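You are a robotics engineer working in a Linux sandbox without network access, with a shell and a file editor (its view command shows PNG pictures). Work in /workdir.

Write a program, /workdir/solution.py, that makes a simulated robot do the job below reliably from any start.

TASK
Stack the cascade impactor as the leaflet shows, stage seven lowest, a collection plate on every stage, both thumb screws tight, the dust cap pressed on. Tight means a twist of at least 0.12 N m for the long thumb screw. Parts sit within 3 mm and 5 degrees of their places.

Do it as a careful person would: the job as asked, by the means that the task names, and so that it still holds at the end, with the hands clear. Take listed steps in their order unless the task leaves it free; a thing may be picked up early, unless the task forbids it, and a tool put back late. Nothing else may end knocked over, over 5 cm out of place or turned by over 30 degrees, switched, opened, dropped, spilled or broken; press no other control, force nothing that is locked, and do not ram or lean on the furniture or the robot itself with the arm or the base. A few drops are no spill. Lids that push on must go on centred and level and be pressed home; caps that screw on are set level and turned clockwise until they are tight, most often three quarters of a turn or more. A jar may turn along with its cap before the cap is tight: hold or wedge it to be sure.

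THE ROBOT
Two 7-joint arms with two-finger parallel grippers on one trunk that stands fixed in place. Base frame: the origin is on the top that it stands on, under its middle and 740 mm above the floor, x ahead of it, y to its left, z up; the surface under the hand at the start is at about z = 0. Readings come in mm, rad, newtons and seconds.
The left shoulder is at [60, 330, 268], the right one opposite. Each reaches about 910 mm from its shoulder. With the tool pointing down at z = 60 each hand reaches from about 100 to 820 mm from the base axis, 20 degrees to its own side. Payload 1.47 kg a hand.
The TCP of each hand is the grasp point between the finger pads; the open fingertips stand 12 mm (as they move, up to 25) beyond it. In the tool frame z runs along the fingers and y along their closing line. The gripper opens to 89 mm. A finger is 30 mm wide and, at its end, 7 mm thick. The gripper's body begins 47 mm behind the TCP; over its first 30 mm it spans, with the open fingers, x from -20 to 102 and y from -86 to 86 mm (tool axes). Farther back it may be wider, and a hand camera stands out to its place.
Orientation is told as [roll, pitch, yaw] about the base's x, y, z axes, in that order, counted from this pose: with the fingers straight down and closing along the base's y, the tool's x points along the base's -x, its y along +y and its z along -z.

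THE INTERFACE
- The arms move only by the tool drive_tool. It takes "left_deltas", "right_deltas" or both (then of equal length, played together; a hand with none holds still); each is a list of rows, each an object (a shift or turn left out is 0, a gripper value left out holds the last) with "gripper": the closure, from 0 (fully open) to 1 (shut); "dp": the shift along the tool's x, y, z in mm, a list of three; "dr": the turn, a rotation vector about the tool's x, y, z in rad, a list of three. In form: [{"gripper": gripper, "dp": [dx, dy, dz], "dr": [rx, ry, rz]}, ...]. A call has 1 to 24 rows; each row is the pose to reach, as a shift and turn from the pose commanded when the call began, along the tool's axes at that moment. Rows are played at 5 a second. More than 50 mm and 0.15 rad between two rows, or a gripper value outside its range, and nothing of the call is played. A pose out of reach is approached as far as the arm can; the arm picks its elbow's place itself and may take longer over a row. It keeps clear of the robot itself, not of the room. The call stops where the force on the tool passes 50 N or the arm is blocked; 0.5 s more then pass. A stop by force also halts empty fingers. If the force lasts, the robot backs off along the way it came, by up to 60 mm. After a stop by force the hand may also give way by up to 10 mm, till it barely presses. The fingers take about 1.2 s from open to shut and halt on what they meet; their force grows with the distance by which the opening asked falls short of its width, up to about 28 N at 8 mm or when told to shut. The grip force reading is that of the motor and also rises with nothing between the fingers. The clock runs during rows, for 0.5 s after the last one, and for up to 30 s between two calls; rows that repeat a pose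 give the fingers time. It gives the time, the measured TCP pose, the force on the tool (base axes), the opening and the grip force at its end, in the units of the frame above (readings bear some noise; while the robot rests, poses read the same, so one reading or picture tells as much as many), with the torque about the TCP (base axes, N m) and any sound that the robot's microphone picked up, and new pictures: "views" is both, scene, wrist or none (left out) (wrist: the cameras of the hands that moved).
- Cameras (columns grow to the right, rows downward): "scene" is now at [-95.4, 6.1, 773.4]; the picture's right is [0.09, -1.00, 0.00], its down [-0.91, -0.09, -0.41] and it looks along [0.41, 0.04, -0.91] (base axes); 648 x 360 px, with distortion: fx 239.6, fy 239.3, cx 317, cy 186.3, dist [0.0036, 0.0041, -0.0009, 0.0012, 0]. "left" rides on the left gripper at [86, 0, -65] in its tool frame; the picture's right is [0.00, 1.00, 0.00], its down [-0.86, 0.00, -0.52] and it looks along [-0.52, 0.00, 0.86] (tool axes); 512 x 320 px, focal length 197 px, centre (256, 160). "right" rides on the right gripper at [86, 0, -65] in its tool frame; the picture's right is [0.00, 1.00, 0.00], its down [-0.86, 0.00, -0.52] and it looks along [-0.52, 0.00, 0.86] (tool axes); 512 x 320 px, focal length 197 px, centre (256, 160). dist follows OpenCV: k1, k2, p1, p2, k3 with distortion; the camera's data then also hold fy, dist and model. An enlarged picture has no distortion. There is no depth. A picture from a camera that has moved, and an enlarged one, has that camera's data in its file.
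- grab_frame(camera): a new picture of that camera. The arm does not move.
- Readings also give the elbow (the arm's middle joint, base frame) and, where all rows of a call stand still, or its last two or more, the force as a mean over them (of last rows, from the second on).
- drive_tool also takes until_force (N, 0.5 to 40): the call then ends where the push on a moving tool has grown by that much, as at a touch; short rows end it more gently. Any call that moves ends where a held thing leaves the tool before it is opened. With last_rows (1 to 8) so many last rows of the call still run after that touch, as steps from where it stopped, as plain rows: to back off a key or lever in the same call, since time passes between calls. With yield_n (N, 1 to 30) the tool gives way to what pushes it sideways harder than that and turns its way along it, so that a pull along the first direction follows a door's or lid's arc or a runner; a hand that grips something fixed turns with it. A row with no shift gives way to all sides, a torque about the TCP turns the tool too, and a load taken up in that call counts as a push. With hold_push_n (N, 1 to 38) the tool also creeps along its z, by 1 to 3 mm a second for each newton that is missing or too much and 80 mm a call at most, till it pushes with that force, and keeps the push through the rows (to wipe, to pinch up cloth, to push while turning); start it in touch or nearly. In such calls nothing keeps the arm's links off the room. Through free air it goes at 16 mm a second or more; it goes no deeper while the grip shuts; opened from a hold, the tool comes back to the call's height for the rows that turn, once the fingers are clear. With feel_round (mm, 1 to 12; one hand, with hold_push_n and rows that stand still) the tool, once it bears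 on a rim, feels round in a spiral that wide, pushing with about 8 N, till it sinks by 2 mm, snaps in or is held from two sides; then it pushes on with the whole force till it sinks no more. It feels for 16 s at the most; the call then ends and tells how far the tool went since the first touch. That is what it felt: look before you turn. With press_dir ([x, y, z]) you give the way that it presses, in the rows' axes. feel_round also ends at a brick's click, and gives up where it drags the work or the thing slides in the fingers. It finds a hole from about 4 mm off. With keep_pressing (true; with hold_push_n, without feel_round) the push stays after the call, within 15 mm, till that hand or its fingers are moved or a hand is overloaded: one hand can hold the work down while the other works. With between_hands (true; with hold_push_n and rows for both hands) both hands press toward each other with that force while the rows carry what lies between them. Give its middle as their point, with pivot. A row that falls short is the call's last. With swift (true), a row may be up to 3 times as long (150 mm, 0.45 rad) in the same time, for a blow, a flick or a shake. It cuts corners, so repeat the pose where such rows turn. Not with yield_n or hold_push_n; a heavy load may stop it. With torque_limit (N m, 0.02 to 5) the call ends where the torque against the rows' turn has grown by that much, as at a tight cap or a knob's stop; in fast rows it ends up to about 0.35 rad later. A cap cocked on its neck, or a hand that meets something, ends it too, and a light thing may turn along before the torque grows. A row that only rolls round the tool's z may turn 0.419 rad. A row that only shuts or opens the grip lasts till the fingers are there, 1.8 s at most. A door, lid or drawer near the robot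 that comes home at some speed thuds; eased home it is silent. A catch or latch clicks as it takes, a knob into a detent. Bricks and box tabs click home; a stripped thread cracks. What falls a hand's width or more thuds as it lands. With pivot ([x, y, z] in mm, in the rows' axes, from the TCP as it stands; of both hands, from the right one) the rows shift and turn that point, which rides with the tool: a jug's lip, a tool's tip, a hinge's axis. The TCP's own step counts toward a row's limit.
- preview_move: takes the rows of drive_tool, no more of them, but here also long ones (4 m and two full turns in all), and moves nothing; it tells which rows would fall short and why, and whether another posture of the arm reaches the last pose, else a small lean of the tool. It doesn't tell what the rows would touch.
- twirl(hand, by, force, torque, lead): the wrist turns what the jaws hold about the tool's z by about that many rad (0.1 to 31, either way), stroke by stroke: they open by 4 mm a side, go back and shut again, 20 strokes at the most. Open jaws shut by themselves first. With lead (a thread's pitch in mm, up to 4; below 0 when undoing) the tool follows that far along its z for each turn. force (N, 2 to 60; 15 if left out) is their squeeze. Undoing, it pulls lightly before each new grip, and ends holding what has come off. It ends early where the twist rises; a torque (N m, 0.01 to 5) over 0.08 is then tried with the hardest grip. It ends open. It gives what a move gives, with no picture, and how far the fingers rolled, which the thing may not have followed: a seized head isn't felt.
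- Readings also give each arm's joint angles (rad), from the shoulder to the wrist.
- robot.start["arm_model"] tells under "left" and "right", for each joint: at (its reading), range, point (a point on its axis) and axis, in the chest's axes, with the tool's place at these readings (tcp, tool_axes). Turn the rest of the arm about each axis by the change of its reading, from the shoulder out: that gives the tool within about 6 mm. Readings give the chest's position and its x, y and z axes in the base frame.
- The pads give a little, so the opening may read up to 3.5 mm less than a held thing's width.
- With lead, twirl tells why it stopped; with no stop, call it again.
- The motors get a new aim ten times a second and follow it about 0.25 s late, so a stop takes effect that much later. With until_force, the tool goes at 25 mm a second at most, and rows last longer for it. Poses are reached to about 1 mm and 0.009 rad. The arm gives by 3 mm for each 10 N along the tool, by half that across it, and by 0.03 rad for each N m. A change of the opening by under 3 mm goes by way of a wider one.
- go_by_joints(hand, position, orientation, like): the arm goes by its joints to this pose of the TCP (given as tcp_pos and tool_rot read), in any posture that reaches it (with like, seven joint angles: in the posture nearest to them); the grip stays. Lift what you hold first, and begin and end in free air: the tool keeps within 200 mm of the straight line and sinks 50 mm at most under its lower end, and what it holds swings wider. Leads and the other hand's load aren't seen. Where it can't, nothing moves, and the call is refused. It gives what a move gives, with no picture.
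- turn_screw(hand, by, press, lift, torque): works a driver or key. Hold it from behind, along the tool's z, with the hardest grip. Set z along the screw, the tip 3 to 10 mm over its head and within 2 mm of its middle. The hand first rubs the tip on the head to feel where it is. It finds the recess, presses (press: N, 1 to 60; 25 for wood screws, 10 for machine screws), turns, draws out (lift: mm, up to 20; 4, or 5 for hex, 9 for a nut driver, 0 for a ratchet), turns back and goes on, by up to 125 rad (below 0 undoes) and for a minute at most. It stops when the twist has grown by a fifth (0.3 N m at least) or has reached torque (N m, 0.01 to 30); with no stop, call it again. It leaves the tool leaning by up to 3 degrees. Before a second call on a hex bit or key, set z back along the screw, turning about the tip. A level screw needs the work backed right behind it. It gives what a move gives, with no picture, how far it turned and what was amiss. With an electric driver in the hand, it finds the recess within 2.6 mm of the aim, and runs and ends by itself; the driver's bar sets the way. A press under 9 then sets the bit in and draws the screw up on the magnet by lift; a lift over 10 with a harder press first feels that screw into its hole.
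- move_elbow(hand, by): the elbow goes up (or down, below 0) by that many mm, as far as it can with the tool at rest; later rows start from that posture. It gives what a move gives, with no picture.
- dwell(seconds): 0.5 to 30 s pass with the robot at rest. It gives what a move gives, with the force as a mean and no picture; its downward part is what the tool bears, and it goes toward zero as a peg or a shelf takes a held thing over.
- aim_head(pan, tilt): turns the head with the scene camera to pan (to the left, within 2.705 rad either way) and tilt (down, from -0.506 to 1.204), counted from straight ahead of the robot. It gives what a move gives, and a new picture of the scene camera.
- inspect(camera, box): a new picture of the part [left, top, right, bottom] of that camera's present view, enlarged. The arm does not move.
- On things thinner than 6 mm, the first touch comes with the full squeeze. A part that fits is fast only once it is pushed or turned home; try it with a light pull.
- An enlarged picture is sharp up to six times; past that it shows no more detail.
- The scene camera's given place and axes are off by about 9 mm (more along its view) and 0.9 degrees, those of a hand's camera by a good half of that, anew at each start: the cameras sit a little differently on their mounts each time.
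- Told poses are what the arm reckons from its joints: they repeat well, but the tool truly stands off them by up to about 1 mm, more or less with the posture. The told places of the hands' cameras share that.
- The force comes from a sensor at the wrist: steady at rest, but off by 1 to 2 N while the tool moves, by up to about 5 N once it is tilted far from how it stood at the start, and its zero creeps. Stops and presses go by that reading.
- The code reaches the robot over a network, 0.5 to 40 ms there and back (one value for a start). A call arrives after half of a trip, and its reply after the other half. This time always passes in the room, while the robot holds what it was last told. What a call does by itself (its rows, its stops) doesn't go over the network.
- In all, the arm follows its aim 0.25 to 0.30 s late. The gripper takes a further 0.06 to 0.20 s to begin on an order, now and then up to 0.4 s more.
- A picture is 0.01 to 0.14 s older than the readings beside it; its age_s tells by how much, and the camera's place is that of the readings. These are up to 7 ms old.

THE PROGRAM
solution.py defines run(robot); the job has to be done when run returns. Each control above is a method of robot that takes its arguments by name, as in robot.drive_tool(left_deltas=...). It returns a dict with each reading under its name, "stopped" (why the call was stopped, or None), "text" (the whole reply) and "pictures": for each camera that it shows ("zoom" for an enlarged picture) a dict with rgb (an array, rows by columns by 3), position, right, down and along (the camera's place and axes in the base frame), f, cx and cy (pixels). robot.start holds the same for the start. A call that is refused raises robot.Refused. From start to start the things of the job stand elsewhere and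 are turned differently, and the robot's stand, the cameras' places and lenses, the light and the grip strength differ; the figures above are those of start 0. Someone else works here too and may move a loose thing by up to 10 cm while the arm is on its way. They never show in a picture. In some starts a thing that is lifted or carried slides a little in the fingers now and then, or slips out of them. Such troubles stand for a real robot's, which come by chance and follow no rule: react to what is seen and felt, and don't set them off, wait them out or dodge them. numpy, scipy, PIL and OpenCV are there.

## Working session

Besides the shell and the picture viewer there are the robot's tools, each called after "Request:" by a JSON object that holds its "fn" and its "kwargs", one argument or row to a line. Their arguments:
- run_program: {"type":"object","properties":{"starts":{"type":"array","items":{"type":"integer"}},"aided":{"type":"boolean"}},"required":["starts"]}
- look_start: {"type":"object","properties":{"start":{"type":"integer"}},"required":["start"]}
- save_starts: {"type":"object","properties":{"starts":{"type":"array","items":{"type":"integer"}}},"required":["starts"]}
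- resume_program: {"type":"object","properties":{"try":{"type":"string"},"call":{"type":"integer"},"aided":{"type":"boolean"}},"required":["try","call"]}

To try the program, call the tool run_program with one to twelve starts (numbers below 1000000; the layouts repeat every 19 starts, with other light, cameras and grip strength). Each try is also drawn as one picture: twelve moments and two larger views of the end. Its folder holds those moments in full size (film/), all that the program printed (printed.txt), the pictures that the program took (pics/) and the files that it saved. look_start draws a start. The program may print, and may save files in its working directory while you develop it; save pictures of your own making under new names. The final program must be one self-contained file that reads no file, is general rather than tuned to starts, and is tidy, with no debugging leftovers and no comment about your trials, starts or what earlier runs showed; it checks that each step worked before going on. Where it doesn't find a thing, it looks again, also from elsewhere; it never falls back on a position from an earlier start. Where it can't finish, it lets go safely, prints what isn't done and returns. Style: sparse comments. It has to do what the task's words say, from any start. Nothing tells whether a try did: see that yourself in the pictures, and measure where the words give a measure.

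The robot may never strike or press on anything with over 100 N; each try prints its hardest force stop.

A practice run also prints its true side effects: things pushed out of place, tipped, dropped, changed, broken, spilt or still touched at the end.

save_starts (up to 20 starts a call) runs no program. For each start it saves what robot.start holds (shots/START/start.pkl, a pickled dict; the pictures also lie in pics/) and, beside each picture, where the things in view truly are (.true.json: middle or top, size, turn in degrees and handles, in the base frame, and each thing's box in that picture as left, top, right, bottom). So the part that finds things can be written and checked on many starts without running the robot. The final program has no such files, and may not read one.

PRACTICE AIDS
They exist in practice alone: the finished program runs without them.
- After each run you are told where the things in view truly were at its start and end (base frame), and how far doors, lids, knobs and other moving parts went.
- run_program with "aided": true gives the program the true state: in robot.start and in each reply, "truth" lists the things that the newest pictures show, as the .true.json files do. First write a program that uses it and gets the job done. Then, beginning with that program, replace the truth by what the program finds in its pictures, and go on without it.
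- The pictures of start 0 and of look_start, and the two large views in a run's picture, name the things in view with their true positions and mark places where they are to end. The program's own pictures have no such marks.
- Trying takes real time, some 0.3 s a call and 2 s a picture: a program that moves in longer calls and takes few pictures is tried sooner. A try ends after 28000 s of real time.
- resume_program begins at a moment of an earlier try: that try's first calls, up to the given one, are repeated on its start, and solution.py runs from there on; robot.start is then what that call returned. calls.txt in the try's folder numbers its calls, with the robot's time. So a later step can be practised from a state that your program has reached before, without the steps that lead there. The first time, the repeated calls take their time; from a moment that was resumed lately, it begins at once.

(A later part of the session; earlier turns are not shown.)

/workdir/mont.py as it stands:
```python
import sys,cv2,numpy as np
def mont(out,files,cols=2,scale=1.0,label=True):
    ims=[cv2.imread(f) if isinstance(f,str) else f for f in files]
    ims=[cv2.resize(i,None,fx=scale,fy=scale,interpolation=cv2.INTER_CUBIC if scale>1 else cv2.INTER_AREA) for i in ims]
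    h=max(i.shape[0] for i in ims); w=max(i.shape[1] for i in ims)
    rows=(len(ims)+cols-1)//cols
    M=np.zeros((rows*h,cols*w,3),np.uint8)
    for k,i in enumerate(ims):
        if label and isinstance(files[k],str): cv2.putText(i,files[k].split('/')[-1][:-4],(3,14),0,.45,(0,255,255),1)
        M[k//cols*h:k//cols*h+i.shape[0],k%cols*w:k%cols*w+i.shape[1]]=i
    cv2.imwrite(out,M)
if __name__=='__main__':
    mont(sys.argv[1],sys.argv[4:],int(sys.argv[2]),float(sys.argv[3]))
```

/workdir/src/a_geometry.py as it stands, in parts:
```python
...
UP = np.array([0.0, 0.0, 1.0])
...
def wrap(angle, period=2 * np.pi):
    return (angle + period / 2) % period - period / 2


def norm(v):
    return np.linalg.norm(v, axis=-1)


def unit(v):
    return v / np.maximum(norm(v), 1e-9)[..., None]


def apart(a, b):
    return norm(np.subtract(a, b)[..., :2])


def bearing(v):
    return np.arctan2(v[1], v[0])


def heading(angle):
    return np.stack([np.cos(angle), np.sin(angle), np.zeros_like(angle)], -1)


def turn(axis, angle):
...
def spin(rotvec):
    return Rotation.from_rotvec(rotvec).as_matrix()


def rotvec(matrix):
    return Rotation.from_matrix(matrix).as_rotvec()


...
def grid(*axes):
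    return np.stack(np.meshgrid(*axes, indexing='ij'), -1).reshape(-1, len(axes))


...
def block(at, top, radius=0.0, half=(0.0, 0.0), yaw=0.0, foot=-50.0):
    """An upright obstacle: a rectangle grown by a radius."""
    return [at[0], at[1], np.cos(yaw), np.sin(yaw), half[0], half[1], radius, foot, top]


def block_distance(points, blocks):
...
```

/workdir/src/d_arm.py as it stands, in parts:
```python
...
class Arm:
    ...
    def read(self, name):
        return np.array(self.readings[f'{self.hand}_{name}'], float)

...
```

Request:
{"fn": "run_program", "kwargs": {
  "starts": [38,39,40,41],
  "aided": true
}}

```text
start 38: the program ran to its end; ended at 18 s after 18 calls; force stops 0; side effects: none; picture: runs/009_start38/film.png
truly, at the start (base frame, mm): impactor base middle [274.0, 152.0, 38.0], turned -141.0 degrees; backup filter middle [224.0, -42.0, 5.0], turned 58.0 degrees; black jet stage middle [424.0, 207.0, 11.0], turned 10.0 degrees; collection plate middle [45.0, 236.0, 5.0], turned 32.0 degrees; purple jet stage middle [387.0, 61.0, 11.0], turned -44.0 degrees; collection plate middle [138.0, -143.0, 5.0], turned 95.0 degrees; blue jet stage middle [429.0, 472.0, 11.0], turned 144.0 degrees; collection plate middle [254.0, 285.0, 5.0], turned 144.0 degrees; green jet stage middle [350.0, -39.0, 11.0], turned -2.0 degrees; collection plate middle [110.0, 0.0, 5.0], turned -145.0 degrees; yellow jet stage middle [675.0, 303.0, 11.0], turned 86.0 degrees; collection plate middle [95.0, 183.0, 5.0], turned -157.0 degrees; orange jet stage middle [597.0, 479.0, 11.0], turned 103.0 degrees; collection plate middle [63.0, -68.0, 5.0], turned -26.0 degrees; red jet stage middle [598.0, 233.0, 11.0], turned -133.0 degrees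; collection plate middle [139.0, 75.0, 5.0], turned -140.0 degrees
truly, at the end (base frame, mm): impactor base middle [274.0, 152.0, 38.0], turned -141.0 degrees; backup filter middle [224.0, -42.0, 5.0], turned 58.0 degrees; black jet stage middle [424.0, 207.0, 11.0], turned 10.0 degrees; collection plate middle [45.0, 236.0, 5.0], turned 32.0 degrees; purple jet stage middle [387.0, 61.0, 11.0], turned -44.0 degrees; collection plate middle [138.0, -143.0, 5.0], turned 95.0 degrees; blue jet stage middle [429.0, 472.0, 11.0], turned 144.0 degrees; collection plate middle [254.0, 285.0, 5.0], turned 144.0 degrees; green jet stage middle [350.0, -39.0, 11.0], turned -2.0 degrees; collection plate middle [110.0, 0.0, 5.0], turned -145.0 degrees; collection plate middle [95.0, 183.0, 5.0], turned -157.0 degrees; collection plate middle [63.0, -68.0, 5.0], turned -26.0 degrees; collection plate middle [139.0, 75.0, 5.0], turned -140.0 degrees; inlet cone middle [369.0, 315.0, 31.0], turned 174.0 degrees; clamp yoke middle [305.0, 412.0, 6.0], turned -128.0 degrees; long thumb screw middle [-71.0, -129.0, 86.0], turned -125.0 degrees

start 39: the program ran to its end; ended at 18 s after 18 calls; force stops 0; side effects: none; picture: runs/009_start39/film.png
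truly, at the start (base frame, mm): impactor base middle [196.0, 150.0, 38.0], turned 135.0 degrees; backup filter middle [115.0, 62.0, 5.0], turned -46.0 degrees; black jet stage middle [405.0, 231.0, 11.0], turned 36.0 degrees; collection plate middle [256.0, 263.0, 5.0], turned 74.0 degrees; purple jet stage middle [313.0, 204.0, 11.0], turned -54.0 degrees; collection plate middle [296.0, -104.0, 5.0], turned 46.0 degrees; blue jet stage middle [469.0, 446.0, 11.0], turned 46.0 degrees; collection plate middle [-43.0, 73.0, 5.0], turned 128.0 degrees; green jet stage middle [620.0, 424.0, 11.0], turned -138.0 degrees; collection plate middle [70.0, 120.0, 5.0], turned 13.0 degrees; yellow jet stage middle [327.0, 348.0, 11.0], turned 25.0 degrees; collection plate middle [14.0, -224.0, 5.0], turned -68.0 degrees; orange jet stage middle [465.0, 324.0, 11.0], turned -110.0 degrees; collection plate middle [154.0, -37.0, 5.0], turned -71.0 degrees; red jet stage middle [549.0, 379.0, 11.0], turned 69.0 degrees; collection plate middle [538.0, 187.0, 5.0], turned -4.0 degrees
truly, at the end (base frame, mm): impactor base middle [196.0, 150.0, 38.0], turned 135.0 degrees; backup filter middle [115.0, 62.0, 5.0], turned -46.0 degrees; black jet stage middle [405.0, 231.0, 11.0], turned 36.0 degrees; collection plate middle [256.0, 263.0, 5.0], turned 74.0 degrees; purple jet stage middle [313.0, 204.0, 11.0], turned -54.0 degrees; collection plate middle [296.0, -104.0, 5.0], turned 46.0 degrees; collection plate middle [-43.0, 73.0, 5.0], turned 128.0 degrees; collection plate middle [70.0, 120.0, 5.0], turned 13.0 degrees; yellow jet stage middle [327.0, 348.0, 11.0], turned 25.0 degrees; collection plate middle [14.0, -224.0, 5.0], turned -68.0 degrees; orange jet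 stage middle [465.0, 324.0, 11.0], turned -110.0 degrees; collection plate middle [154.0, -37.0, 5.0], turned -71.0 degrees; collection plate middle [538.0, 187.0, 5.0], turned -4.0 degrees; inlet cone middle [329.0, -29.0, 31.0], turned 98.0 degrees; clamp yoke middle [285.0, 54.0, 6.0], turned -134.0 degrees; long thumb screw middle [-119.0, -72.0, 86.0], turned -109.0 degrees

start 40: the program ran to its end; ended at 18 s after 18 calls; force stops 0; side effects: none; picture: runs/009_start40/film.png
truly, at the start (base frame, mm): impactor base middle [367.0, 368.0, 38.0], turned 48.0 degrees; backup filter middle [224.0, 282.0, 5.0], turned 170.0 degrees; black jet stage middle [570.0, 269.0, 11.0], turned -119.0 degrees; collection plate middle [228.0, 450.0, 5.0], turned 171.0 degrees; purple jet stage middle [341.0, 513.0, 11.0], turned 13.0 degrees; collection plate middle [134.0, 229.0, 5.0], turned -121.0 degrees; blue jet stage middle [378.0, 620.0, 11.0], turned -7.0 degrees; collection plate middle [271.0, 58.0, 5.0], turned -2.0 degrees; green jet stage middle [475.0, 290.0, 11.0], turned -128.0 degrees; collection plate middle [488.0, 202.0, 5.0], turned 42.0 degrees; yellow jet stage middle [577.0, 471.0, 11.0], turned -150.0 degrees; collection plate middle [32.0, -127.0, 5.0], turned 3.0 degrees; orange jet stage middle [622.0, 555.0, 11.0], turned -21.0 degrees; collection plate middle [435.0, 115.0, 5.0], turned 177.0 degrees; red jet stage middle [733.0, 387.0, 11.0], turned -37.0 degrees; collection plate middle [113.0, -147.0, 5.0], turned -61.0 degrees
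truly, at the end (base frame, mm): impactor base middle [367.0, 368.0, 38.0], turned 48.0 degrees; backup filter middle [224.0, 282.0, 5.0], turned 170.0 degrees; black jet stage middle [570.0, 269.0, 11.0], turned -119.0 degrees; collection plate middle [228.0, 450.0, 5.0], turned 171.0 degrees; purple jet stage middle [341.0, 513.0, 11.0], turned 13.0 degrees; collection plate middle [134.0, 229.0, 5.0], turned -121.0 degrees; collection plate middle [271.0, 58.0, 5.0], turned -2.0 degrees; green jet stage middle [475.0, 290.0, 11.0], turned -128.0 degrees; collection plate middle [488.0, 202.0, 5.0], turned 42.0 degrees; collection plate middle [32.0, -127.0, 5.0], turned 3.0 degrees; collection plate middle [435.0, 115.0, 5.0], turned 177.0 degrees; collection plate middle [113.0, -147.0, 5.0], turned -61.0 degrees; clamp yoke middle [338.0, 181.0, 6.0], turned 37.0 degrees; long thumb screw middle [29.0, 153.0, 86.0], turned -96.0 degrees; long thumb screw middle [97.0, 145.0, 86.0], turned -96.0 degrees; dust cap middle [269.0, 387.0, 8.0], turned 27.0 degrees

start 41: the program ran to its end; ended at 18 s after 18 calls; force stops 0; side effects: none; picture: runs/009_start41/film.png
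truly, at the start (base frame, mm): impactor base middle [169.0, 130.0, 38.0], turned -122.0 degrees; backup filter middle [376.0, 50.0, 5.0], turned -76.0 degrees; black jet stage middle [305.0, 385.0, 11.0], turned 84.0 degrees; collection plate middle [254.0, -18.0, 5.0], turned 106.0 degrees; purple jet stage middle [179.0, 424.0, 11.0], turned 111.0 degrees; collection plate middle [240.0, -167.0, 5.0], turned 171.0 degrees; collection plate middle [353.0, -44.0, 5.0], turned -120.0 degrees; green jet stage middle [365.0, 248.0, 11.0], turned -149.0 degrees; collection plate middle [295.0, 77.0, 5.0], turned 74.0 degrees; yellow jet stage middle [182.0, 298.0, 11.0], turned 130.0 degrees; collection plate middle [117.0, -62.0, 5.0], turned 9.0 degrees; orange jet stage middle [334.0, 514.0, 11.0], turned 100.0 degrees; collection plate middle [230.0, -108.0, 5.0], turned -88.0 degrees; red jet stage middle [279.0, 310.0, 11.0], turned -90.0 degrees; collection plate middle [420.0, -176.0, 5.0], turned 94.0 degrees; inlet cone middle [375.0, 129.0, 31.0], turned -153.0 degrees
truly, at the end (base frame, mm): impactor base middle [169.0, 130.0, 38.0], turned -122.0 degrees; backup filter middle [376.0, 50.0, 5.0], turned -76.0 degrees; black jet stage middle [305.0, 385.0, 11.0], turned 84.0 degrees; collection plate middle [254.0, -18.0, 5.0], turned 106.0 degrees; purple jet stage middle [179.0, 424.0, 11.0], turned 111.0 degrees; collection plate middle [240.0, -167.0, 5.0], turned 171.0 degrees; blue jet stage middle [85.0, 472.0, 11.0], turned -91.0 degrees; collection plate middle [353.0, -44.0, 5.0], turned -120.0 degrees; green jet stage middle [365.0, 248.0, 11.0], turned -149.0 degrees; collection plate middle [295.0, 77.0, 5.0], turned 74.0 degrees; yellow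 jet stage middle [182.0, 298.0, 11.0], turned 130.0 degrees; collection plate middle [117.0, -62.0, 5.0], turned 9.0 degrees; orange jet stage middle [334.0, 514.0, 11.0], turned 100.0 degrees; collection plate middle [230.0, -108.0, 5.0], turned -88.0 degrees; red jet stage middle [279.0, 310.0, 11.0], turned -90.0 degrees; collection plate middle [420.0, -176.0, 5.0], turned 94.0 degrees
```

```bash
cd /workdir; ls -la --time-style=full-iso runs/*/log.pkl | tail -4
```

```text
-rw-r--r-- 1 agent agent 11099824 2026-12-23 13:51:15.414484983 +0000 runs/009_start38/log.pkl
-rw-r--r-- 1 agent agent 11099928 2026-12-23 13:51:20.286485188 +0000 runs/009_start39/log.pkl
-rw-r--r-- 1 agent agent 11099821 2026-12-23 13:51:18.894731772 +0000 runs/009_start40/log.pkl
-rw-r--r-- 1 agent agent 11099909 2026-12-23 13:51:17.274485061 +0000 runs/009_start41/log.pkl
```

```bash
cd /workdir; cat > data.py <<'EOF'
import pickle,glob,numpy as np
def truth(log):
    T={}
    for e in log:
        for t in e[2] or []: T[(t['name'],tuple(np.round(np.array(t['centre'][:2])/1).astype(int)))]=t
    out=[]
    for t in T.values():
        if not any(o['name']==t['name'] and np.hypot(*np.subtract(o['centre'],t['centre'])[:2])<10 for o in out): out.append(t)
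    return out
EOF
python3 -c "
from data import *
from mont import mont
ims=[]
for s in (38,39,40,41):
    log=pickle.load(open(f'runs/009_start{s}/log.pkl','rb'));T=truth(log)
    print(len(T),[{k:v for k,v in t.items() if k in('name','centre','size','yaw')} for t in T if t['name'] in('leaflet','screw stand','dust cap')])
    if s in(40,):ims+=[list(log[i][1].values())[0]['rgb'][...,::-1].copy() for i in (1,5,6,11,12,13)]
mont('tmp/a.png',ims,3,.9)
"
```

```text
19 []
19 []
21 [{'name': 'dust cap', 'centre': [269.0, 387.0, 8.0], 'size': [24.0, 24.0, 15.0], 'yaw': 27.0}]
17 []
```

View /workdir/tmp/a.png

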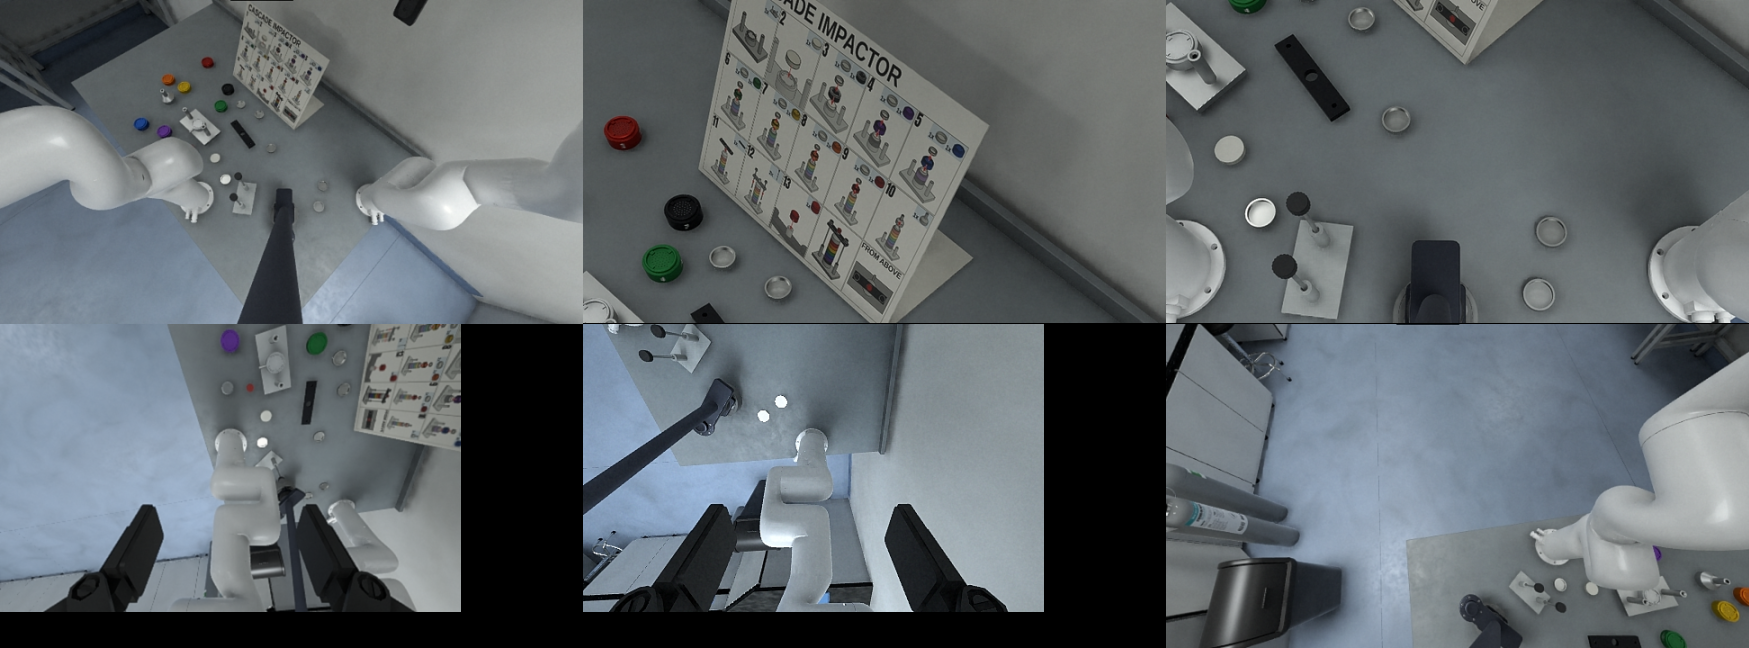

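```bash
cd /workdir; cat > t1.py <<'EOF'
from data import *
import cv2
np.set_printoptions(precision=0,suppress=True)
def back(p,uv,z):
    M=np.stack([p['right'],p['down'],p['along']],1);d=M@[(uv[0]-p['cx'])/p['f'],(uv[1]-p['cy'])/p['f'],1]
    return p['position']+d*(z-p['position'][2])/d[2]
log=pickle.load(open('runs/009_start40/log.pkl','rb'))
a,b=log[5][1]['zoom'],log[6][1]['zoom']
BL=back(a,((698-583)/.9,168/.9),0);BR=back(b,((1467-1166)/.9,63/.9),0);TR=back(a,((988-583)/.9,126/.9),266);FR=back(a,((972-583)/.9,258/.9),0)
W1=back(a,((755-583)/.9,0),0);W2=back(a,((1135-583)/.9,321/.9),0);W1=back(a,((968-583)/.9,195/.9),0)
c=(BL+BR)/2;u=(BL-BR)/np.linalg.norm(BL-BR);n=np.array([u[1],-u[0],0]);print(c,np.degrees(np.arctan2(n[1],n[0])))
for P in(BL,BR,TR,FR,W1,W2):print((P-c)@np.array([n,u,[0,0,1]]).T)
for t,r in pickle.load(open('runs/003_start15/log.pkl','rb')):
    for x in r.get('truth',[]):
        if x['name'] in('leaflet','screw stand'): L=globals().setdefault('LL',{});L[x['name']]=x
print(LL)
out=[]
for s in(38,39,40,41):
    p=pickle.load(open(f'runs/009_start{s}/log.pkl','rb'))[1][1]['scene']
    Y,X=np.meshgrid(np.arange(1100,-1100,-5),np.arange(1200,-500,-5));d=(np.dstack([X,Y,X*0])-p['position'])@np.stack([p['right'],p['down'],p['along']],1)
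    o=cv2.remap(p['rgb'],(d[...,0]/d[...,2]*p['f']+p['cx']).astype('f4'),(d[...,1]/d[...,2]*p['f']+p['cy']).astype('f4'),1)
    o[::20,::20]=255,255,0;out.append(o[...,::-1])
cv2.imwrite('tmp/a.png',np.hstack(out))
EOF
python3 t1.py
```

```text
[531. 108.   0.] -46.015191919535624
[  0. 213.   0.]
[   0. -213.    0.]
[ 141. -216.  266.]
[ 187. -213.    0.]
[ 273. -127.    0.]
[ 275. -452.    0.]
{'screw stand': {'name': 'screw stand', 'centre': [231.0, -332.0, 30.0], 'size': [120.0, 70.0, 60.0], 'yaw': 0.0, 'tilt': 0, 'foot_top_z': [0.0, 60.0]}}
```

View /workdir/tmp/a.png

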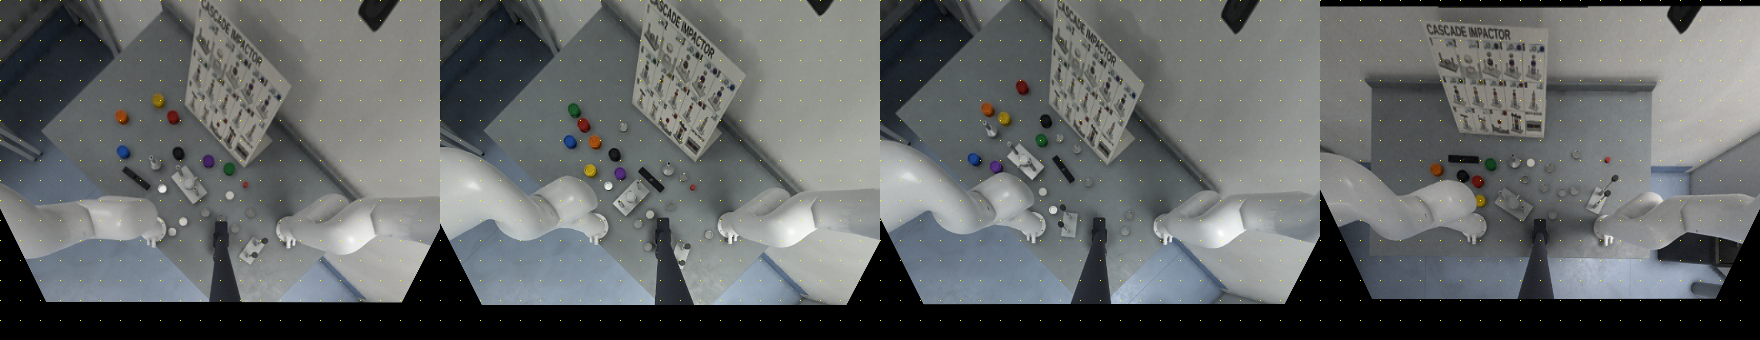

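```bash
cd /workdir; cat > src/b_parts.py <<'EOF'


# ---------------------------------------------------------------- the parts
# An outline is an array of edge points, each with its place, its direction and the way that it faces.

def ring(radius, z, at=0.0, outward=False):
    out = heading(np.linspace(0, 2 * np.pi, int(2.5 * radius) + 16, endpoint=False) + radius)
    return np.stack([radius * out + [at, 0, z], np.cross(UP, out), out if outward else 0 * out + UP], 1)


def line(a, b, facing=UP, pitch=3.0):
    points = np.linspace(a, b, int(norm(np.subtract(b, a)) / pitch) + 3)[1:-1]
    return np.stack([points, 0 * points + unit(np.subtract(b, a)), 0 * points + facing], 1)


def rectangle(a, b, z, outward=False, pitch=3.0):
    corners = np.array([[a, b, z], [-a, b, z], [-a, -b, z], [a, -b, z], [a, b, z]], float)
    return np.vstack([line(p, q, np.cross(unit(q - p), UP) if outward else UP, pitch)
                      for p, q in zip(corners, corners[1:])])


def spigot(z):
    return np.vstack([ring(27.9, z), ring(21.1, z + 4), ring(23, z + 4), ring(24, z + 3.3), ring(20.2, z + 3.3)])


class Kind:
    def __init__(self, name, width, height, bite, outline, length=None):
        self.name, self.width, self.height, self.length = name, width, height, length or width
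        self.bite = bite  # height of the fingertips over the part's foot
        self.outline = np.vstack(outline)


SEAT_HEIGHT, STAGE_PITCH, LUG_HEIGHT, CONE_SHOULDER = 34.0, 18.0, 2.0, 32.0
POST_SPAN, POST_HEIGHT, SHANK, STAND_FLOOR, STAND_HEIGHT = 60.0, 75.0, 141.0, 8.0, 60.0
STAGE_ORDER = ['black', 'purple', 'blue', 'green', 'yellow', 'orange', 'red']
HUES = {'red': 0, 'orange': 24, 'yellow': 48, 'green': 138, 'blue': 218, 'purple': 272}

POSTS = np.vstack([ring(r, z, s * POST_SPAN) for s in (1, -1) for r, z in ((8.9, 75), (5.9, 75), (3.15, 72))])
BASE = Kind('base', 90, 75, 16, [spigot(SEAT_HEIGHT), POSTS, rectangle(85, 45, 12, pitch=5)], 170)
STAGE = Kind('stage', 56, 22, 3.5, [spigot(STAGE_PITCH), ring(28, 0.6, outward=True)])
PLATE = Kind('plate', 39, 10, 3.2, [ring(19.5, 10), ring(17, 10), ring(19.3, 0.5, outward=True)])
FILTER = Kind('filter', 39, 10, 3.2, [ring(19.5, 10), ring(19.3, 0.5, outward=True)])
CONE = Kind('cone', 56, 62, 3.5, [ring(27.9, 18), ring(15, 32), ring(8.9, 60.8), ring(8, 62), ring(5.4, 62),
                                  ring(28, 0.6, outward=True)])
YOKE = Kind('yoke', 32, 11, 2.5, [rectangle(74, 16, 11), rectangle(74, 16, 0, True), ring(9.8, 11),
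                                  ring(3.6, 11, POST_SPAN), ring(3.6, 11, -POST_SPAN)], 148)
SCREW = Kind('screw', 24, 155, 143.5, [ring(11.7, 155), ring(11.7, SHANK, outward=True)])
CAP = Kind('cap', 24, 15, 4, [ring(10.4, 15), ring(11.9, 13.5), ring(11.9, 0.3, outward=True)])


class Thing:
    """A part on the table, by the middle of its foot."""

    def __init__(self, kind, at, yaw=0.0, colour=None, score=0.0):
        self.kind, self.at, self.yaw, self.colour, self.score = kind, np.array(at, float), yaw, colour, score
        self.doubt = 0.0

    @property
    def name(self):
        return f'{self.colour} {self.kind.name}' if self.colour else self.kind.name

    def blocks(self):
        at, kind, grown = self.at, self.kind, self.doubt
        if kind is BASE:
            posts = [block(at + s * POST_SPAN * heading(self.yaw), POST_HEIGHT, 9 + grown) for s in (1, -1)]
            return posts + [block(at, 12, grown, (85, 45), self.yaw), block(at, SEAT_HEIGHT + 4, 28 + grown),
                            block(at, 27, 4 + grown, (0, 46), self.yaw)]
        if kind is YOKE:
            return [block(at, kind.height, grown, (74, 16), self.yaw)]
        return [block(at, at[2] + kind.height, kind.width / 2 + grown)]
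EOF
cat > src/c_vision.py <<'EOF'


# ---------------------------------------------------------------- pictures

def edge_field(image):
    """Edge strength relative to the local contrast, as a vector at twice the angle of the edge's normal."""
    smooth = cv2.GaussianBlur(image, (0, 0), 0.8)
    gx, gy = cv2.Sobel(smooth, -1, 1, 0) / 8, cv2.Sobel(smooth, -1, 0, 1) / 8
    xx, yy, xy = (gx * gx).sum(2), (gy * gy).sum(2), (gx * gy).sum(2)
    energy = xx + yy
    scale = cv2.dilate(energy, np.ones((5, 5))) + 4 * np.median(energy[::3, ::3]) + 0.3
    return np.dstack([(xx - yy) / scale, 2 * xy / scale])


def lookup(image, uv, border=cv2.BORDER_CONSTANT):
    flat = np.clip(uv, -9999, 9999).astype(np.float32).reshape(-1, uv.shape[-2], 2)
    values = cv2.remap(image, flat, None, cv2.INTER_LINEAR, borderMode=border)
    return values.reshape(uv.shape[:-1] + image.shape[2:])


class View:
    def __init__(self, position, axes, f, centre, rgb):
        self.position, self.axes, self.f, self.centre = position, axes, f, np.array(centre)
        self.rgb = np.asarray(rgb, np.float32)
        self.size = np.array(self.rgb.shape[1::-1])
        self.fields = {}

    @classmethod
    def of(cls, picture):
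        rgb, f, centre = picture['rgb'], picture['f'], (picture['cx'] - 0.5, picture['cy'] - 0.5)
        if 'dist' in picture:
            lens = np.array([[f, 0, centre[0]], [0, f, centre[1]], [0, 0, 1]])
            rgb = cv2.undistort(np.ascontiguousarray(rgb), lens, np.array(picture['dist'], float))
        axes = spin(rotvec(np.stack([picture[k] for k in ('right', 'down', 'along')], 1)))
        return cls(np.array(picture['position'], float), axes, f, centre, rgb)

    def pixels(self, points):
        seen = (points - self.position) @ self.axes
        return seen[..., :2] / np.maximum(seen[..., 2:], 1) * self.f + self.centre

    def on_plane(self, uv, z):
        rays = np.insert((uv - self.centre) / self.f, 2, 1, -1) @ self.axes.T
        return self.position + rays * (z - self.position[2]) / np.minimum(rays[..., 2:], -0.05)

    def frames(self, points):
        uv = self.pixels(points)
        return np.all((uv > 1) & (uv < self.size - 2), -1)

    def grain(self, points):
        """The stretch of the table that a pixel covers."""
        steps = np.stack([self.pixels(points + e) - self.pixels(points) for e in np.eye(3)[:2]], -1)
        return np.maximum(np.abs(np.linalg.det(steps)), 1e-6) ** -0.5

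    def colours(self, points):
        return lookup(self.rgb, self.pixels(points), cv2.BORDER_REPLICATE)

    def edges(self, blur=0):
        if blur not in self.fields:
            self.fields[blur] = cv2.GaussianBlur(self.edges(), (0, 0), blur) if blur else edge_field(self.rgb)
        return self.fields[blur]

    def match(self, outline, at, axes, blur=0):
        """How well an outline lies on edges, from about 0 to 1, for one pose or many."""
        seen_axes = (axes.swapaxes(-1, -2) @ self.axes).astype(np.float32)
        outline = outline.astype(np.float32)
        points = outline[:, 0] @ seen_axes + ((at - self.position) @ self.axes).astype(np.float32)[..., None, :]
        ways = outline[:, 1] @ seen_axes
        flat = points[..., :2] / np.maximum(points[..., 2:], 1)
        dx, dy = np.moveaxis(ways[..., :2] - flat * ways[..., 2:], -1, 0)
        field = lookup(self.edges(blur), flat * self.f + self.centre.astype(np.float32))
        along = (field[..., 0] * (dy * dy - dx * dx) - 2 * field[..., 1] * dx * dy) / (dx * dx + dy * dy + 1e-9)
        return along.mean(-1)

    def facing(self, outline, at, axes):
        return outline[((self.position - at - outline[:, 0] @ axes.T) * (outline[:, 2] @ axes.T)).sum(1) > 0]

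    def fit(self, outline, at, axes, across, depth=0.0, turns=(0, 0, 0), pivot=None):
        """The best (place, axes, match) of an outline within the given ranges, found from coarse to fine."""
        outline = self.facing(outline, at, axes)
        pivot = np.median(outline[:, 0, 2]) * UP if pivot is None else pivot
        ranges = np.r_[np.broadcast_to(across, 2), depth, turns]
        free = np.flatnonzero(ranges)

        def poses(values):
            x = np.zeros((len(values), 6))
            x[:, free] = values
            middle = at + axes @ pivot + x[:, :2] @ axes[:, :2].T
            rays = self.position - middle
            turned = axes @ spin(x[:, 3:])
            return middle + rays * x[:, 2:3] / (rays @ axes[:, 2:]) - turned @ pivot, turned

        places, turned = poses(np.vstack([np.zeros(len(free)), np.eye(len(free)) * 1e-3]))
        uv = self.pixels(places[:, None] + outline[:, 0] @ turned.transpose(0, 2, 1))
        per_pixel = np.minimum(1e-3 / np.maximum(norm(uv[1:] - uv[0]).max(1), 1e-9), ranges[free])
        step = 1.0
        while np.prod(2 * np.round(ranges[free] / per_pixel / step) + 1) > 2500:
            step *= 1.2
        tried = grid(*[np.arange(-n, n + 1) for n in np.round(ranges[free] / per_pixel / step)]) * step
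        around = grid(*[[-1, 0, 1]] * len(free))
        around = around[np.abs(around).sum(1) <= 2]
        while True:
            scores = self.match(outline[::2] if step > 2 else outline, *poses(tried * per_pixel), int(step / 1.7))
            best = tried[np.argsort(-scores)[:12 if step > 0.7 else 2]]
            if step < 0.1:
                place, turned = poses(best[:1] * per_pixel)
                return place[0], turned[0], float(scores.max())
            step *= 0.7
            tried = (best[:, None] + around * step).reshape(-1, len(free))
            tried = tried[np.unique(np.round(tried / step), axis=0, return_index=True)[1]]
            tried = np.clip(np.vstack([best[:1], tried]), -ranges[free] / per_pixel, ranges[free] / per_pixel)


# ---------------------------------------------------------------- finding things

def shade(view, at, z, radii):
    """Colours on circles round a part's axis, relative to the table's colour."""
    around = heading(np.linspace(0, 2 * np.pi, 24, endpoint=False))
    own = view.colours(np.vstack([at * [1, 1, 0] + z * UP + r * around for r in radii]))
    table = view.colours(np.vstack([at * [1, 1, 0] + z * UP + (max(radii) + r) * around for r in (18, 25, 32)]))
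    return own / np.maximum(np.median(table, 0), 1)


def colour_name(shades):
    hue, saturation, value = cv2.cvtColor(np.median(shades, 0).reshape(1, 1, 3), cv2.COLOR_RGB2HSV)[0, 0]
    if saturation > 0.33 and saturation * value > 0.2:
        return min(HUES, key=lambda name: abs(wrap(hue - HUES[name], 360)))
    return 'black' if value < 0.55 else 'grey'


def examine(view, kind, at, across, depth=0.0, yaw=None):
    """The thing with the shape of this kind that stands near a place, or None."""
    sweep = {BASE: np.pi / 2 if yaw is None else 0.1, YOKE: 0.1}.get(kind, 0)
    outline = FILTER.outline if kind is PLATE else kind.outline
    at, axes, score = view.fit(outline, at, turn(2, yaw or 0.0), across, depth, (0, 0, sweep))
    colour, right = None, False
    if kind is STAGE:
        colour = colour_name(shade(view, at, at[2] + 20, (19, 22, 25)))
        right = colour != 'grey' and score > 0.17
    elif kind in (PLATE, FILTER):
        dish, _, dish_score = view.fit(PLATE.outline, at, axes, 3, depth)
        face = shade(view, at, at[2] + 10, (5, 10, 14, 16)).mean(1)
        glare = np.median(view.colours(at[None] + 10 * UP)) > 243
        plain = view.match(ring(17, 10), dish, axes) < 0.16 and face.std() < 0.045 * face.mean()
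        if plain and face.mean() > 1.2 and not glare:
            kind = FILTER
        else:
            kind, at, score = PLATE, dish, dish_score
        right = score > 0.3 and colour_name(shade(view, at, at[2] + 10, (5, 10, 18))) == 'grey'
    elif kind is CAP:
        right = score > 0.3 and colour_name(shade(view, at, at[2] + 15, (3, 7))) == 'red'
    elif kind is SCREW:
        right = score > 0.4 and np.percentile(shade(view, at, at[2] + 155, (3, 8)), 85) < 0.7
    elif kind is CONE:
        bore = shade(view, at, at[2] + 62, (1, 2.5)).mean()
        right = score > 0.27 and bore < 0.8 and colour_name(shade(view, at, at[2] + 24, (20, 24))) == 'grey'
    elif kind is BASE:
        right = score > 0.22 and view.match(POSTS, at, axes) > 0.15
    elif kind is YOKE:
        right = score > 0.3
    return Thing(kind, at, bearing(axes[:, 0]), colour, score) if right else None


def ring_peaks(field, radius):
    """Pixels round which edges form a circle of this radius, the clearest first."""
    v, u = np.mgrid[-int(radius) - 3:int(radius) + 4, -int(radius) - 3:int(radius) + 4]
    band = np.exp(-0.5 * ((np.hypot(u, v) - radius) / 0.7) ** 2)
    angle = 2 * np.arctan2(v, u)
    response = sum(cv2.filter2D(field[..., k], -1, band * wave(angle) / band.sum())
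                   for k, wave in enumerate((np.cos, np.sin)))
    peaks = np.argwhere((response > 0.17) & (response == cv2.dilate(response, np.ones((13, 13)))))
    return peaks[np.argsort(-response[tuple(peaks.T)])]


def detect(view, in_sight, depth):
    """All parts that a picture shows; in_sight tells which points it can show at all."""
    cells = grid(np.arange(-330, 880, 30.0), np.arange(-930, 931, 30.0), [0.0])
    steep = apart(cells, view.position) < 1.45 * view.position[2]
    cells = cells[view.frames(cells) & (view.grain(cells) < 2.1) & steep]
    if len(cells) < 4:
        return []
    pitch = float(np.clip(np.median(view.grain(cells)), 0.9, 1.4))
    xs, ys = (np.arange(cells[:, k].min() - 45, cells[:, k].max() + 45, pitch) for k in (0, 1))
    ground = grid(xs, ys, [0.0]).reshape(len(xs), len(ys), 3)
    flat = view.colours(ground)
    field = edge_field(flat) * view.frames(ground)[..., None]
    guesses = []
    for kinds, radius, z in (([STAGE, CONE], 28, 18), ([STAGE], 22, 22), ([PLATE], 19.3, 10), ([CAP], 11.5, 14),
                             ([BASE], 22, 38), ([BASE], 28, 34), ([SCREW], 11.7, 163)):
        shrink = 1 - z / view.position[2]
        if shrink < 0.3:
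            continue
        tops = view.position + (ground[tuple(ring_peaks(field, radius / shrink / pitch).T)] - view.position) * shrink
        for top in tops[in_sight(tops)][:25]:
            colour = colour_name(shade(view, top, z, (0.4 * radius, 0.75 * radius)))
            suits = {STAGE: colour != 'grey', CAP: colour == 'red', SCREW: shade(view, top, z, (3, 7)).mean() < 0.7}
            foot = top * [1, 1, 0]
            guesses += [(kind, foot + STAND_FLOOR * UP * (kind is SCREW), None) for kind in kinds
                        if suits.get(kind, colour == 'grey')]
    brightness = cv2.GaussianBlur(flat.max(2), (0, 0), 1)
    table = cv2.resize(cv2.medianBlur(brightness[::6, ::6].astype(np.uint8), 25), brightness.shape[::-1])
    for blob in cv2.findContours((brightness < 0.6 * table).astype(np.uint8), cv2.RETR_LIST, cv2.CHAIN_APPROX_NONE)[0]:
        middle, (a, b), angle = cv2.minAreaRect(ground[blob[:, 0, 1], blob[:, 0, 0], :2].astype(np.float32))
        if 135 < max(a, b) < 175 and 26 < min(a, b) < 58:
            at = view.position + (np.r_[middle, 0] - view.position) * (1 - 5.5 / view.position[2])
            if in_sight(at[None])[0]:
                guesses.append((YOKE, at * [1, 1, 0], np.radians(angle + 90 * (b > a))))
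    found = []
    for kind, at, yaw in guesses:
        if not any(thing.kind is kind and apart(thing.at, at) < 8 for thing in found):
            thing = examine(view, kind, at, 6, depth, yaw)
            if thing:
                top = thing.at + (at[2] + kind.height / 2) * UP if kind is not SCREW else thing.at + kind.height * UP
                level = view.on_plane(view.pixels(top), top[2] - thing.at[2] + at[2])
                thing.at = np.r_[level[:2], at[2]]
                found.append(thing)
    kept = []
    for thing in sorted(found, key=lambda t: -t.score * t.kind.width):
        if all(block_distance(thing.at * [1, 1, 0] - 40 * UP, other.blocks()) > thing.kind.width / 2 - 6
               for other in kept):
            kept.append(thing)
    return kept


LEAFLET_HALF_WIDTH, LEAFLET_RUN, LEAFLET_HEIGHT = 210.0, 140.0, 264.0


def find_leaflet(view):
    """The middle of the leaflet's front edge and the bearing in which it leans back, or None."""
    def sheet(across, up):
        return np.stack(np.broadcast_arrays(up * LEAFLET_RUN, across * LEAFLET_HALF_WIDTH, up * LEAFLET_HEIGHT), -1)

    grey = np.log(view.rgb.mean(2) + 10)
    ink = np.minimum(cv2.morphologyEx(grey, cv2.MORPH_BLACKHAT, np.ones((7, 7))), 0.3)
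    ink = cv2.GaussianBlur(ink, (0, 0), 3)
    inside = sheet(*grid(np.linspace(-0.85, 0.85, 7), np.linspace(0.1, 0.8, 5)).T)
    beside = sheet(*np.vstack([grid([-1.2, 1.2], [0.1, 0.4, 0.8]), grid([-0.7, 0, 0.7], [-0.1, 1.15])]).T)
    places = grid(np.arange(150, 800, 15.0), np.arange(-550, 550, 15.0), [0.0])
    best = []
    for yaw in np.arange(-1.5, 1.51, 0.06):
        on, off = (lookup(ink, view.pixels(places[:, None] + points @ turn(2, yaw).T)) for points in (inside, beside))
        scores = np.sqrt(on).mean(1) - 0.5 * np.sqrt(off).mean(1)
        best.append((scores.max(), scores.argmax(), yaw))
    _, index, yaw = max(best)
    corners = sheet(np.array([-1, 1, 1, -1, -1]), np.array([0, 0, 1, 1, 0]))
    outline = np.vstack([line(a, b, (-1, 0, 0.5), 8) for a, b in zip(corners, corners[1:])])
    at, axes, score = view.fit(outline, places[index], turn(2, yaw), 45, 0, (0, 0, 0.15))
    return (at, bearing(axes[:, 0]), score) if score > 0.25 else None


def find_wall(view, at, yaw):
    """A point and the bearing of the wall, from the dark ledge at the table's back behind the leaflet."""
    grey = np.log(view.rgb.mean(2) + 10)
    along = np.r_[-700:-250:15, 250:700:15][:, None]
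    best = []
    for angle in yaw + np.arange(-0.22, 0.221, 0.015):
        for distance in np.arange(200, 400, 5.0):
            ledge = at + distance * heading(angle) + along * heading(angle + np.pi / 2)
            front, dark, back = (lookup(grey, view.pixels(ledge + d * heading(angle)), cv2.BORDER_REPLICATE)
                                 for d in (-25, 0, 55))
            best.append((np.clip(np.minimum(front, back) - dark, 0, 0.3).mean(), distance, angle))
    score, distance, angle = max(best)
    if score < 0.04:
        distance, angle = 220, yaw
    return at + (distance + 10) * heading(angle), angle, score
EOF
cat > t6.py <<'EOF'
import sys,time
from data import *
from mont import mont
for f in('a_geometry','b_parts','c_vision'):exec(open(f'src/{f}.py').read())
np.set_printoptions(precision=1,suppress=True,linewidth=150)
ims=[]
for f in sorted(glob.glob('runs/009*/log.pkl')):
    log=pickle.load(open(f,'rb'));T=truth(log)
    v=View.of(log[1][1]['scene']);t=time.time()
    L=find_leaflet(v);W=find_wall(v,*L[:2]);print(f,L,W,apart(W[0],L[0]),time.time()-t)
    def sight(P):
        d=(v.on_plane(v.pixels(P),0)-L[0])@turn(2,L[1]);return d[:,0]<0
    for e in log[2:11]:
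        v=View.of(e[1]['zoom']);t=time.time();D=detect(v,sight,20)
        print(' %.1fs'%(time.time()-t),[f'{d.name} {d.at[0]:.0f},{d.at[1]:.0f} {d.score:.2f}' for d in D])
EOF
python3 t6.py
```

```text
runs/009_start38/log.pkl (array([517.6,  17.4,   0. ]), np.float64(-0.7554780962818182), 0.3805510997772217) (array([ 703.1, -171.8,    0. ]), np.float64(-0.7954780962818183), np.float32(0.20998181)) 265.0 0.45515918731689453
 0.6s ['orange stage 604,483 0.52', 'yellow stage 682,303 0.50', 'blue stage 433,477 0.48', 'red stage 604,232 0.33', 'black stage 427,206 0.20']
 1.9s ['blue stage 433,476 0.48', 'cone 371,317 0.42', 'yoke 305,415 0.73', 'plate 252,285 0.45', 'plate 39,237 0.45', 'plate 90,183 0.30', 'black stage 426,206 0.20']
 0.8s ['plate 39,237 0.46']
 0.3s ['yellow stage 682,303 0.50', 'red stage 604,231 0.46', 'black stage 427,206 0.35', 'purple stage 389,57 0.22']
 2.4s ['base 271,152 0.44', 'filter 220,-48 0.67', 'cone 371,316 0.42', 'purple stage 387,57 0.41', 'green stage 349,-45 0.38', 'black stage 426,206 0.35', 'plate 57,-74 0.50', 'plate 90,182 0.48', 'plate 135,72 0.46', 'plate 252,285 0.45', 'plate 133,-151 0.45', 'cap 274,-125 0.71', 'plate 39,237 0.43']
 1.9s ['plate 56,-74 0.49', 'plate 39,237 0.46', 'screw -23,-178 0.61', 'screw -79,-137 0.56']
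 0.1s []
 0.4s []
 0.7s []
runs/009_start39/log.pkl (array([510.9, -11.2,   0. ]), np.float64(-0.7506936461190308), 0.45749109983444214) (array([ 700.1, -196.8,    0. ]), np.float64(-0.7756936461190309), np.float32(0.19867757)) 265.0 0.3651406764984131
 0.6s ['orange stage 480,320 0.50', 'blue stage 482,443 0.46', 'green stage 637,422 0.46', 'red stage 564,376 0.45', 'black stage 420,224 0.22']
 1.2s ['yellow stage 339,342 0.45', 'plate 267,256 0.42', 'orange stage 478,319 0.25', 'black stage 420,225 0.23', 'blue stage 480,442 0.22', 'plate 205,444 0.30', 'purple stage 325,203 0.17']
 0.3s []
 0.5s ['orange stage 480,320 0.49', 'red stage 565,376 0.46', 'black stage 420,224 0.28', 'green stage 637,421 0.27', 'plate 556,181 0.35']
 2.0s ['base 208,142 0.38', 'filter 125,50 0.69', 'yellow stage 339,343 0.45', 'purple stage 326,197 0.39', 'cone 344,-40 0.34', 'black stage 420,224 0.33', 'plate 80,109 0.45', 'yoke 299,43 0.54', 'plate 267,255 0.44', 'cap 260,-161 0.68', 'plate 167,-49 0.40', 'plate 311,-116 0.37', 'orange stage 478,320 0.26', 'plate 30,-236 0.33']
 1.3s ['plate -34,60 0.53', 'plate 25,-240 0.43', 'screw -110,-87 0.54', 'screw -45,-109 0.51', 'filter -61,-87 0.30']
 0.1s []
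 0.6s []
 0.7s ['plate 25,-240 0.41']
runs/009_start40/log.pkl (array([523., 106.,   0.]), np.float64(-0.8068541002585656), 0.5283523201942444) (array([714.2, -91.7,   0. ]), np.float64(-0.8018541002585658), np.float32(0.19352783)) 275.0 0.35085248947143555
 1.2s ['orange stage 639,552 0.48', 'yellow stage 594,469 0.48', 'red stage 749,383 0.47', 'green stage 490,289 0.45', 'base 384,366 0.24', 'black stage 585,267 0.39', 'cone 531,531 0.36', 'blue stage 395,619 0.32']
 1.9s ['base 384,366 0.35', 'blue stage 395,619 0.45', 'filter 237,283 0.63', 'purple stage 355,511 0.37', 'plate 148,232 0.45', 'screw 43,157 0.45']
 0.3s []
 0.6s ['red stage 749,383 0.46', 'green stage 490,289 0.44', 'black stage 585,267 0.39', 'plate 502,199 0.38', 'plate 448,115 0.36']
 2.2s ['filter 237,283 0.62', 'base 383,365 0.24', 'yoke 351,182 0.66', 'plate 42,-123 0.46', 'plate 148,232 0.45', 'plate 123,-144 0.41', 'screw 110,148 0.63', 'screw 43,156 0.56', 'plate 283,60 0.34', 'plate 447,114 0.33']
 0.9s ['plate 42,-123 0.45']
 0.1s []
 0.6s []
 0.7s []
runs/009_start41/log.pkl (array([522.4, 189.9,   0. ]), np.float64(-0.05731560737594711), 0.555486261844635) (array([757.4, 188.1,   0. ]), np.float64(-0.007315607375947372), np.float32(0.2190661)) 235.00000000000006 0.34963107109069824
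 0.3s ['yoke 401,380 0.57', 'green stage 374,244 0.21']
 0.8s ['orange stage 344,510 0.53', 'red stage 287,307 0.42', 'green stage 371,244 0.40', 'yoke 400,380 0.60', 'black stage 314,381 0.33', 'yellow stage 191,296 0.33']
 0.3s []
 0.4s ['cap 395,-332 0.60', 'plate 422,-179 0.35', 'filter 381,47 0.31', 'green stage 373,244 0.19']
 2.3s ['base 173,130 0.40', 'filter 381,47 0.62', 'red stage 287,307 0.40', 'green stage 372,244 0.38', 'cone 380,125 0.36', 'yellow stage 191,296 0.32', 'plate 121,-61 0.45', 'cap 395,-333 0.66', 'plate 243,-167 0.39', 'plate 233,-109 0.39', 'plate 257,-20 0.38', 'screw 226,-297 0.60', 'plate 356,-47 0.36', 'screw 166,-267 0.56', 'plate 422,-179 0.34', 'plate 300,75 0.34', 'black stage 389,319 0.19']
 0.8s []
 0.2s ['cap 395,-332 0.67']
 1.9s ['cap 395,-332 0.65', 'screw 226,-297 0.59', 'screw 166,-267 0.57']
 1.2s []
```

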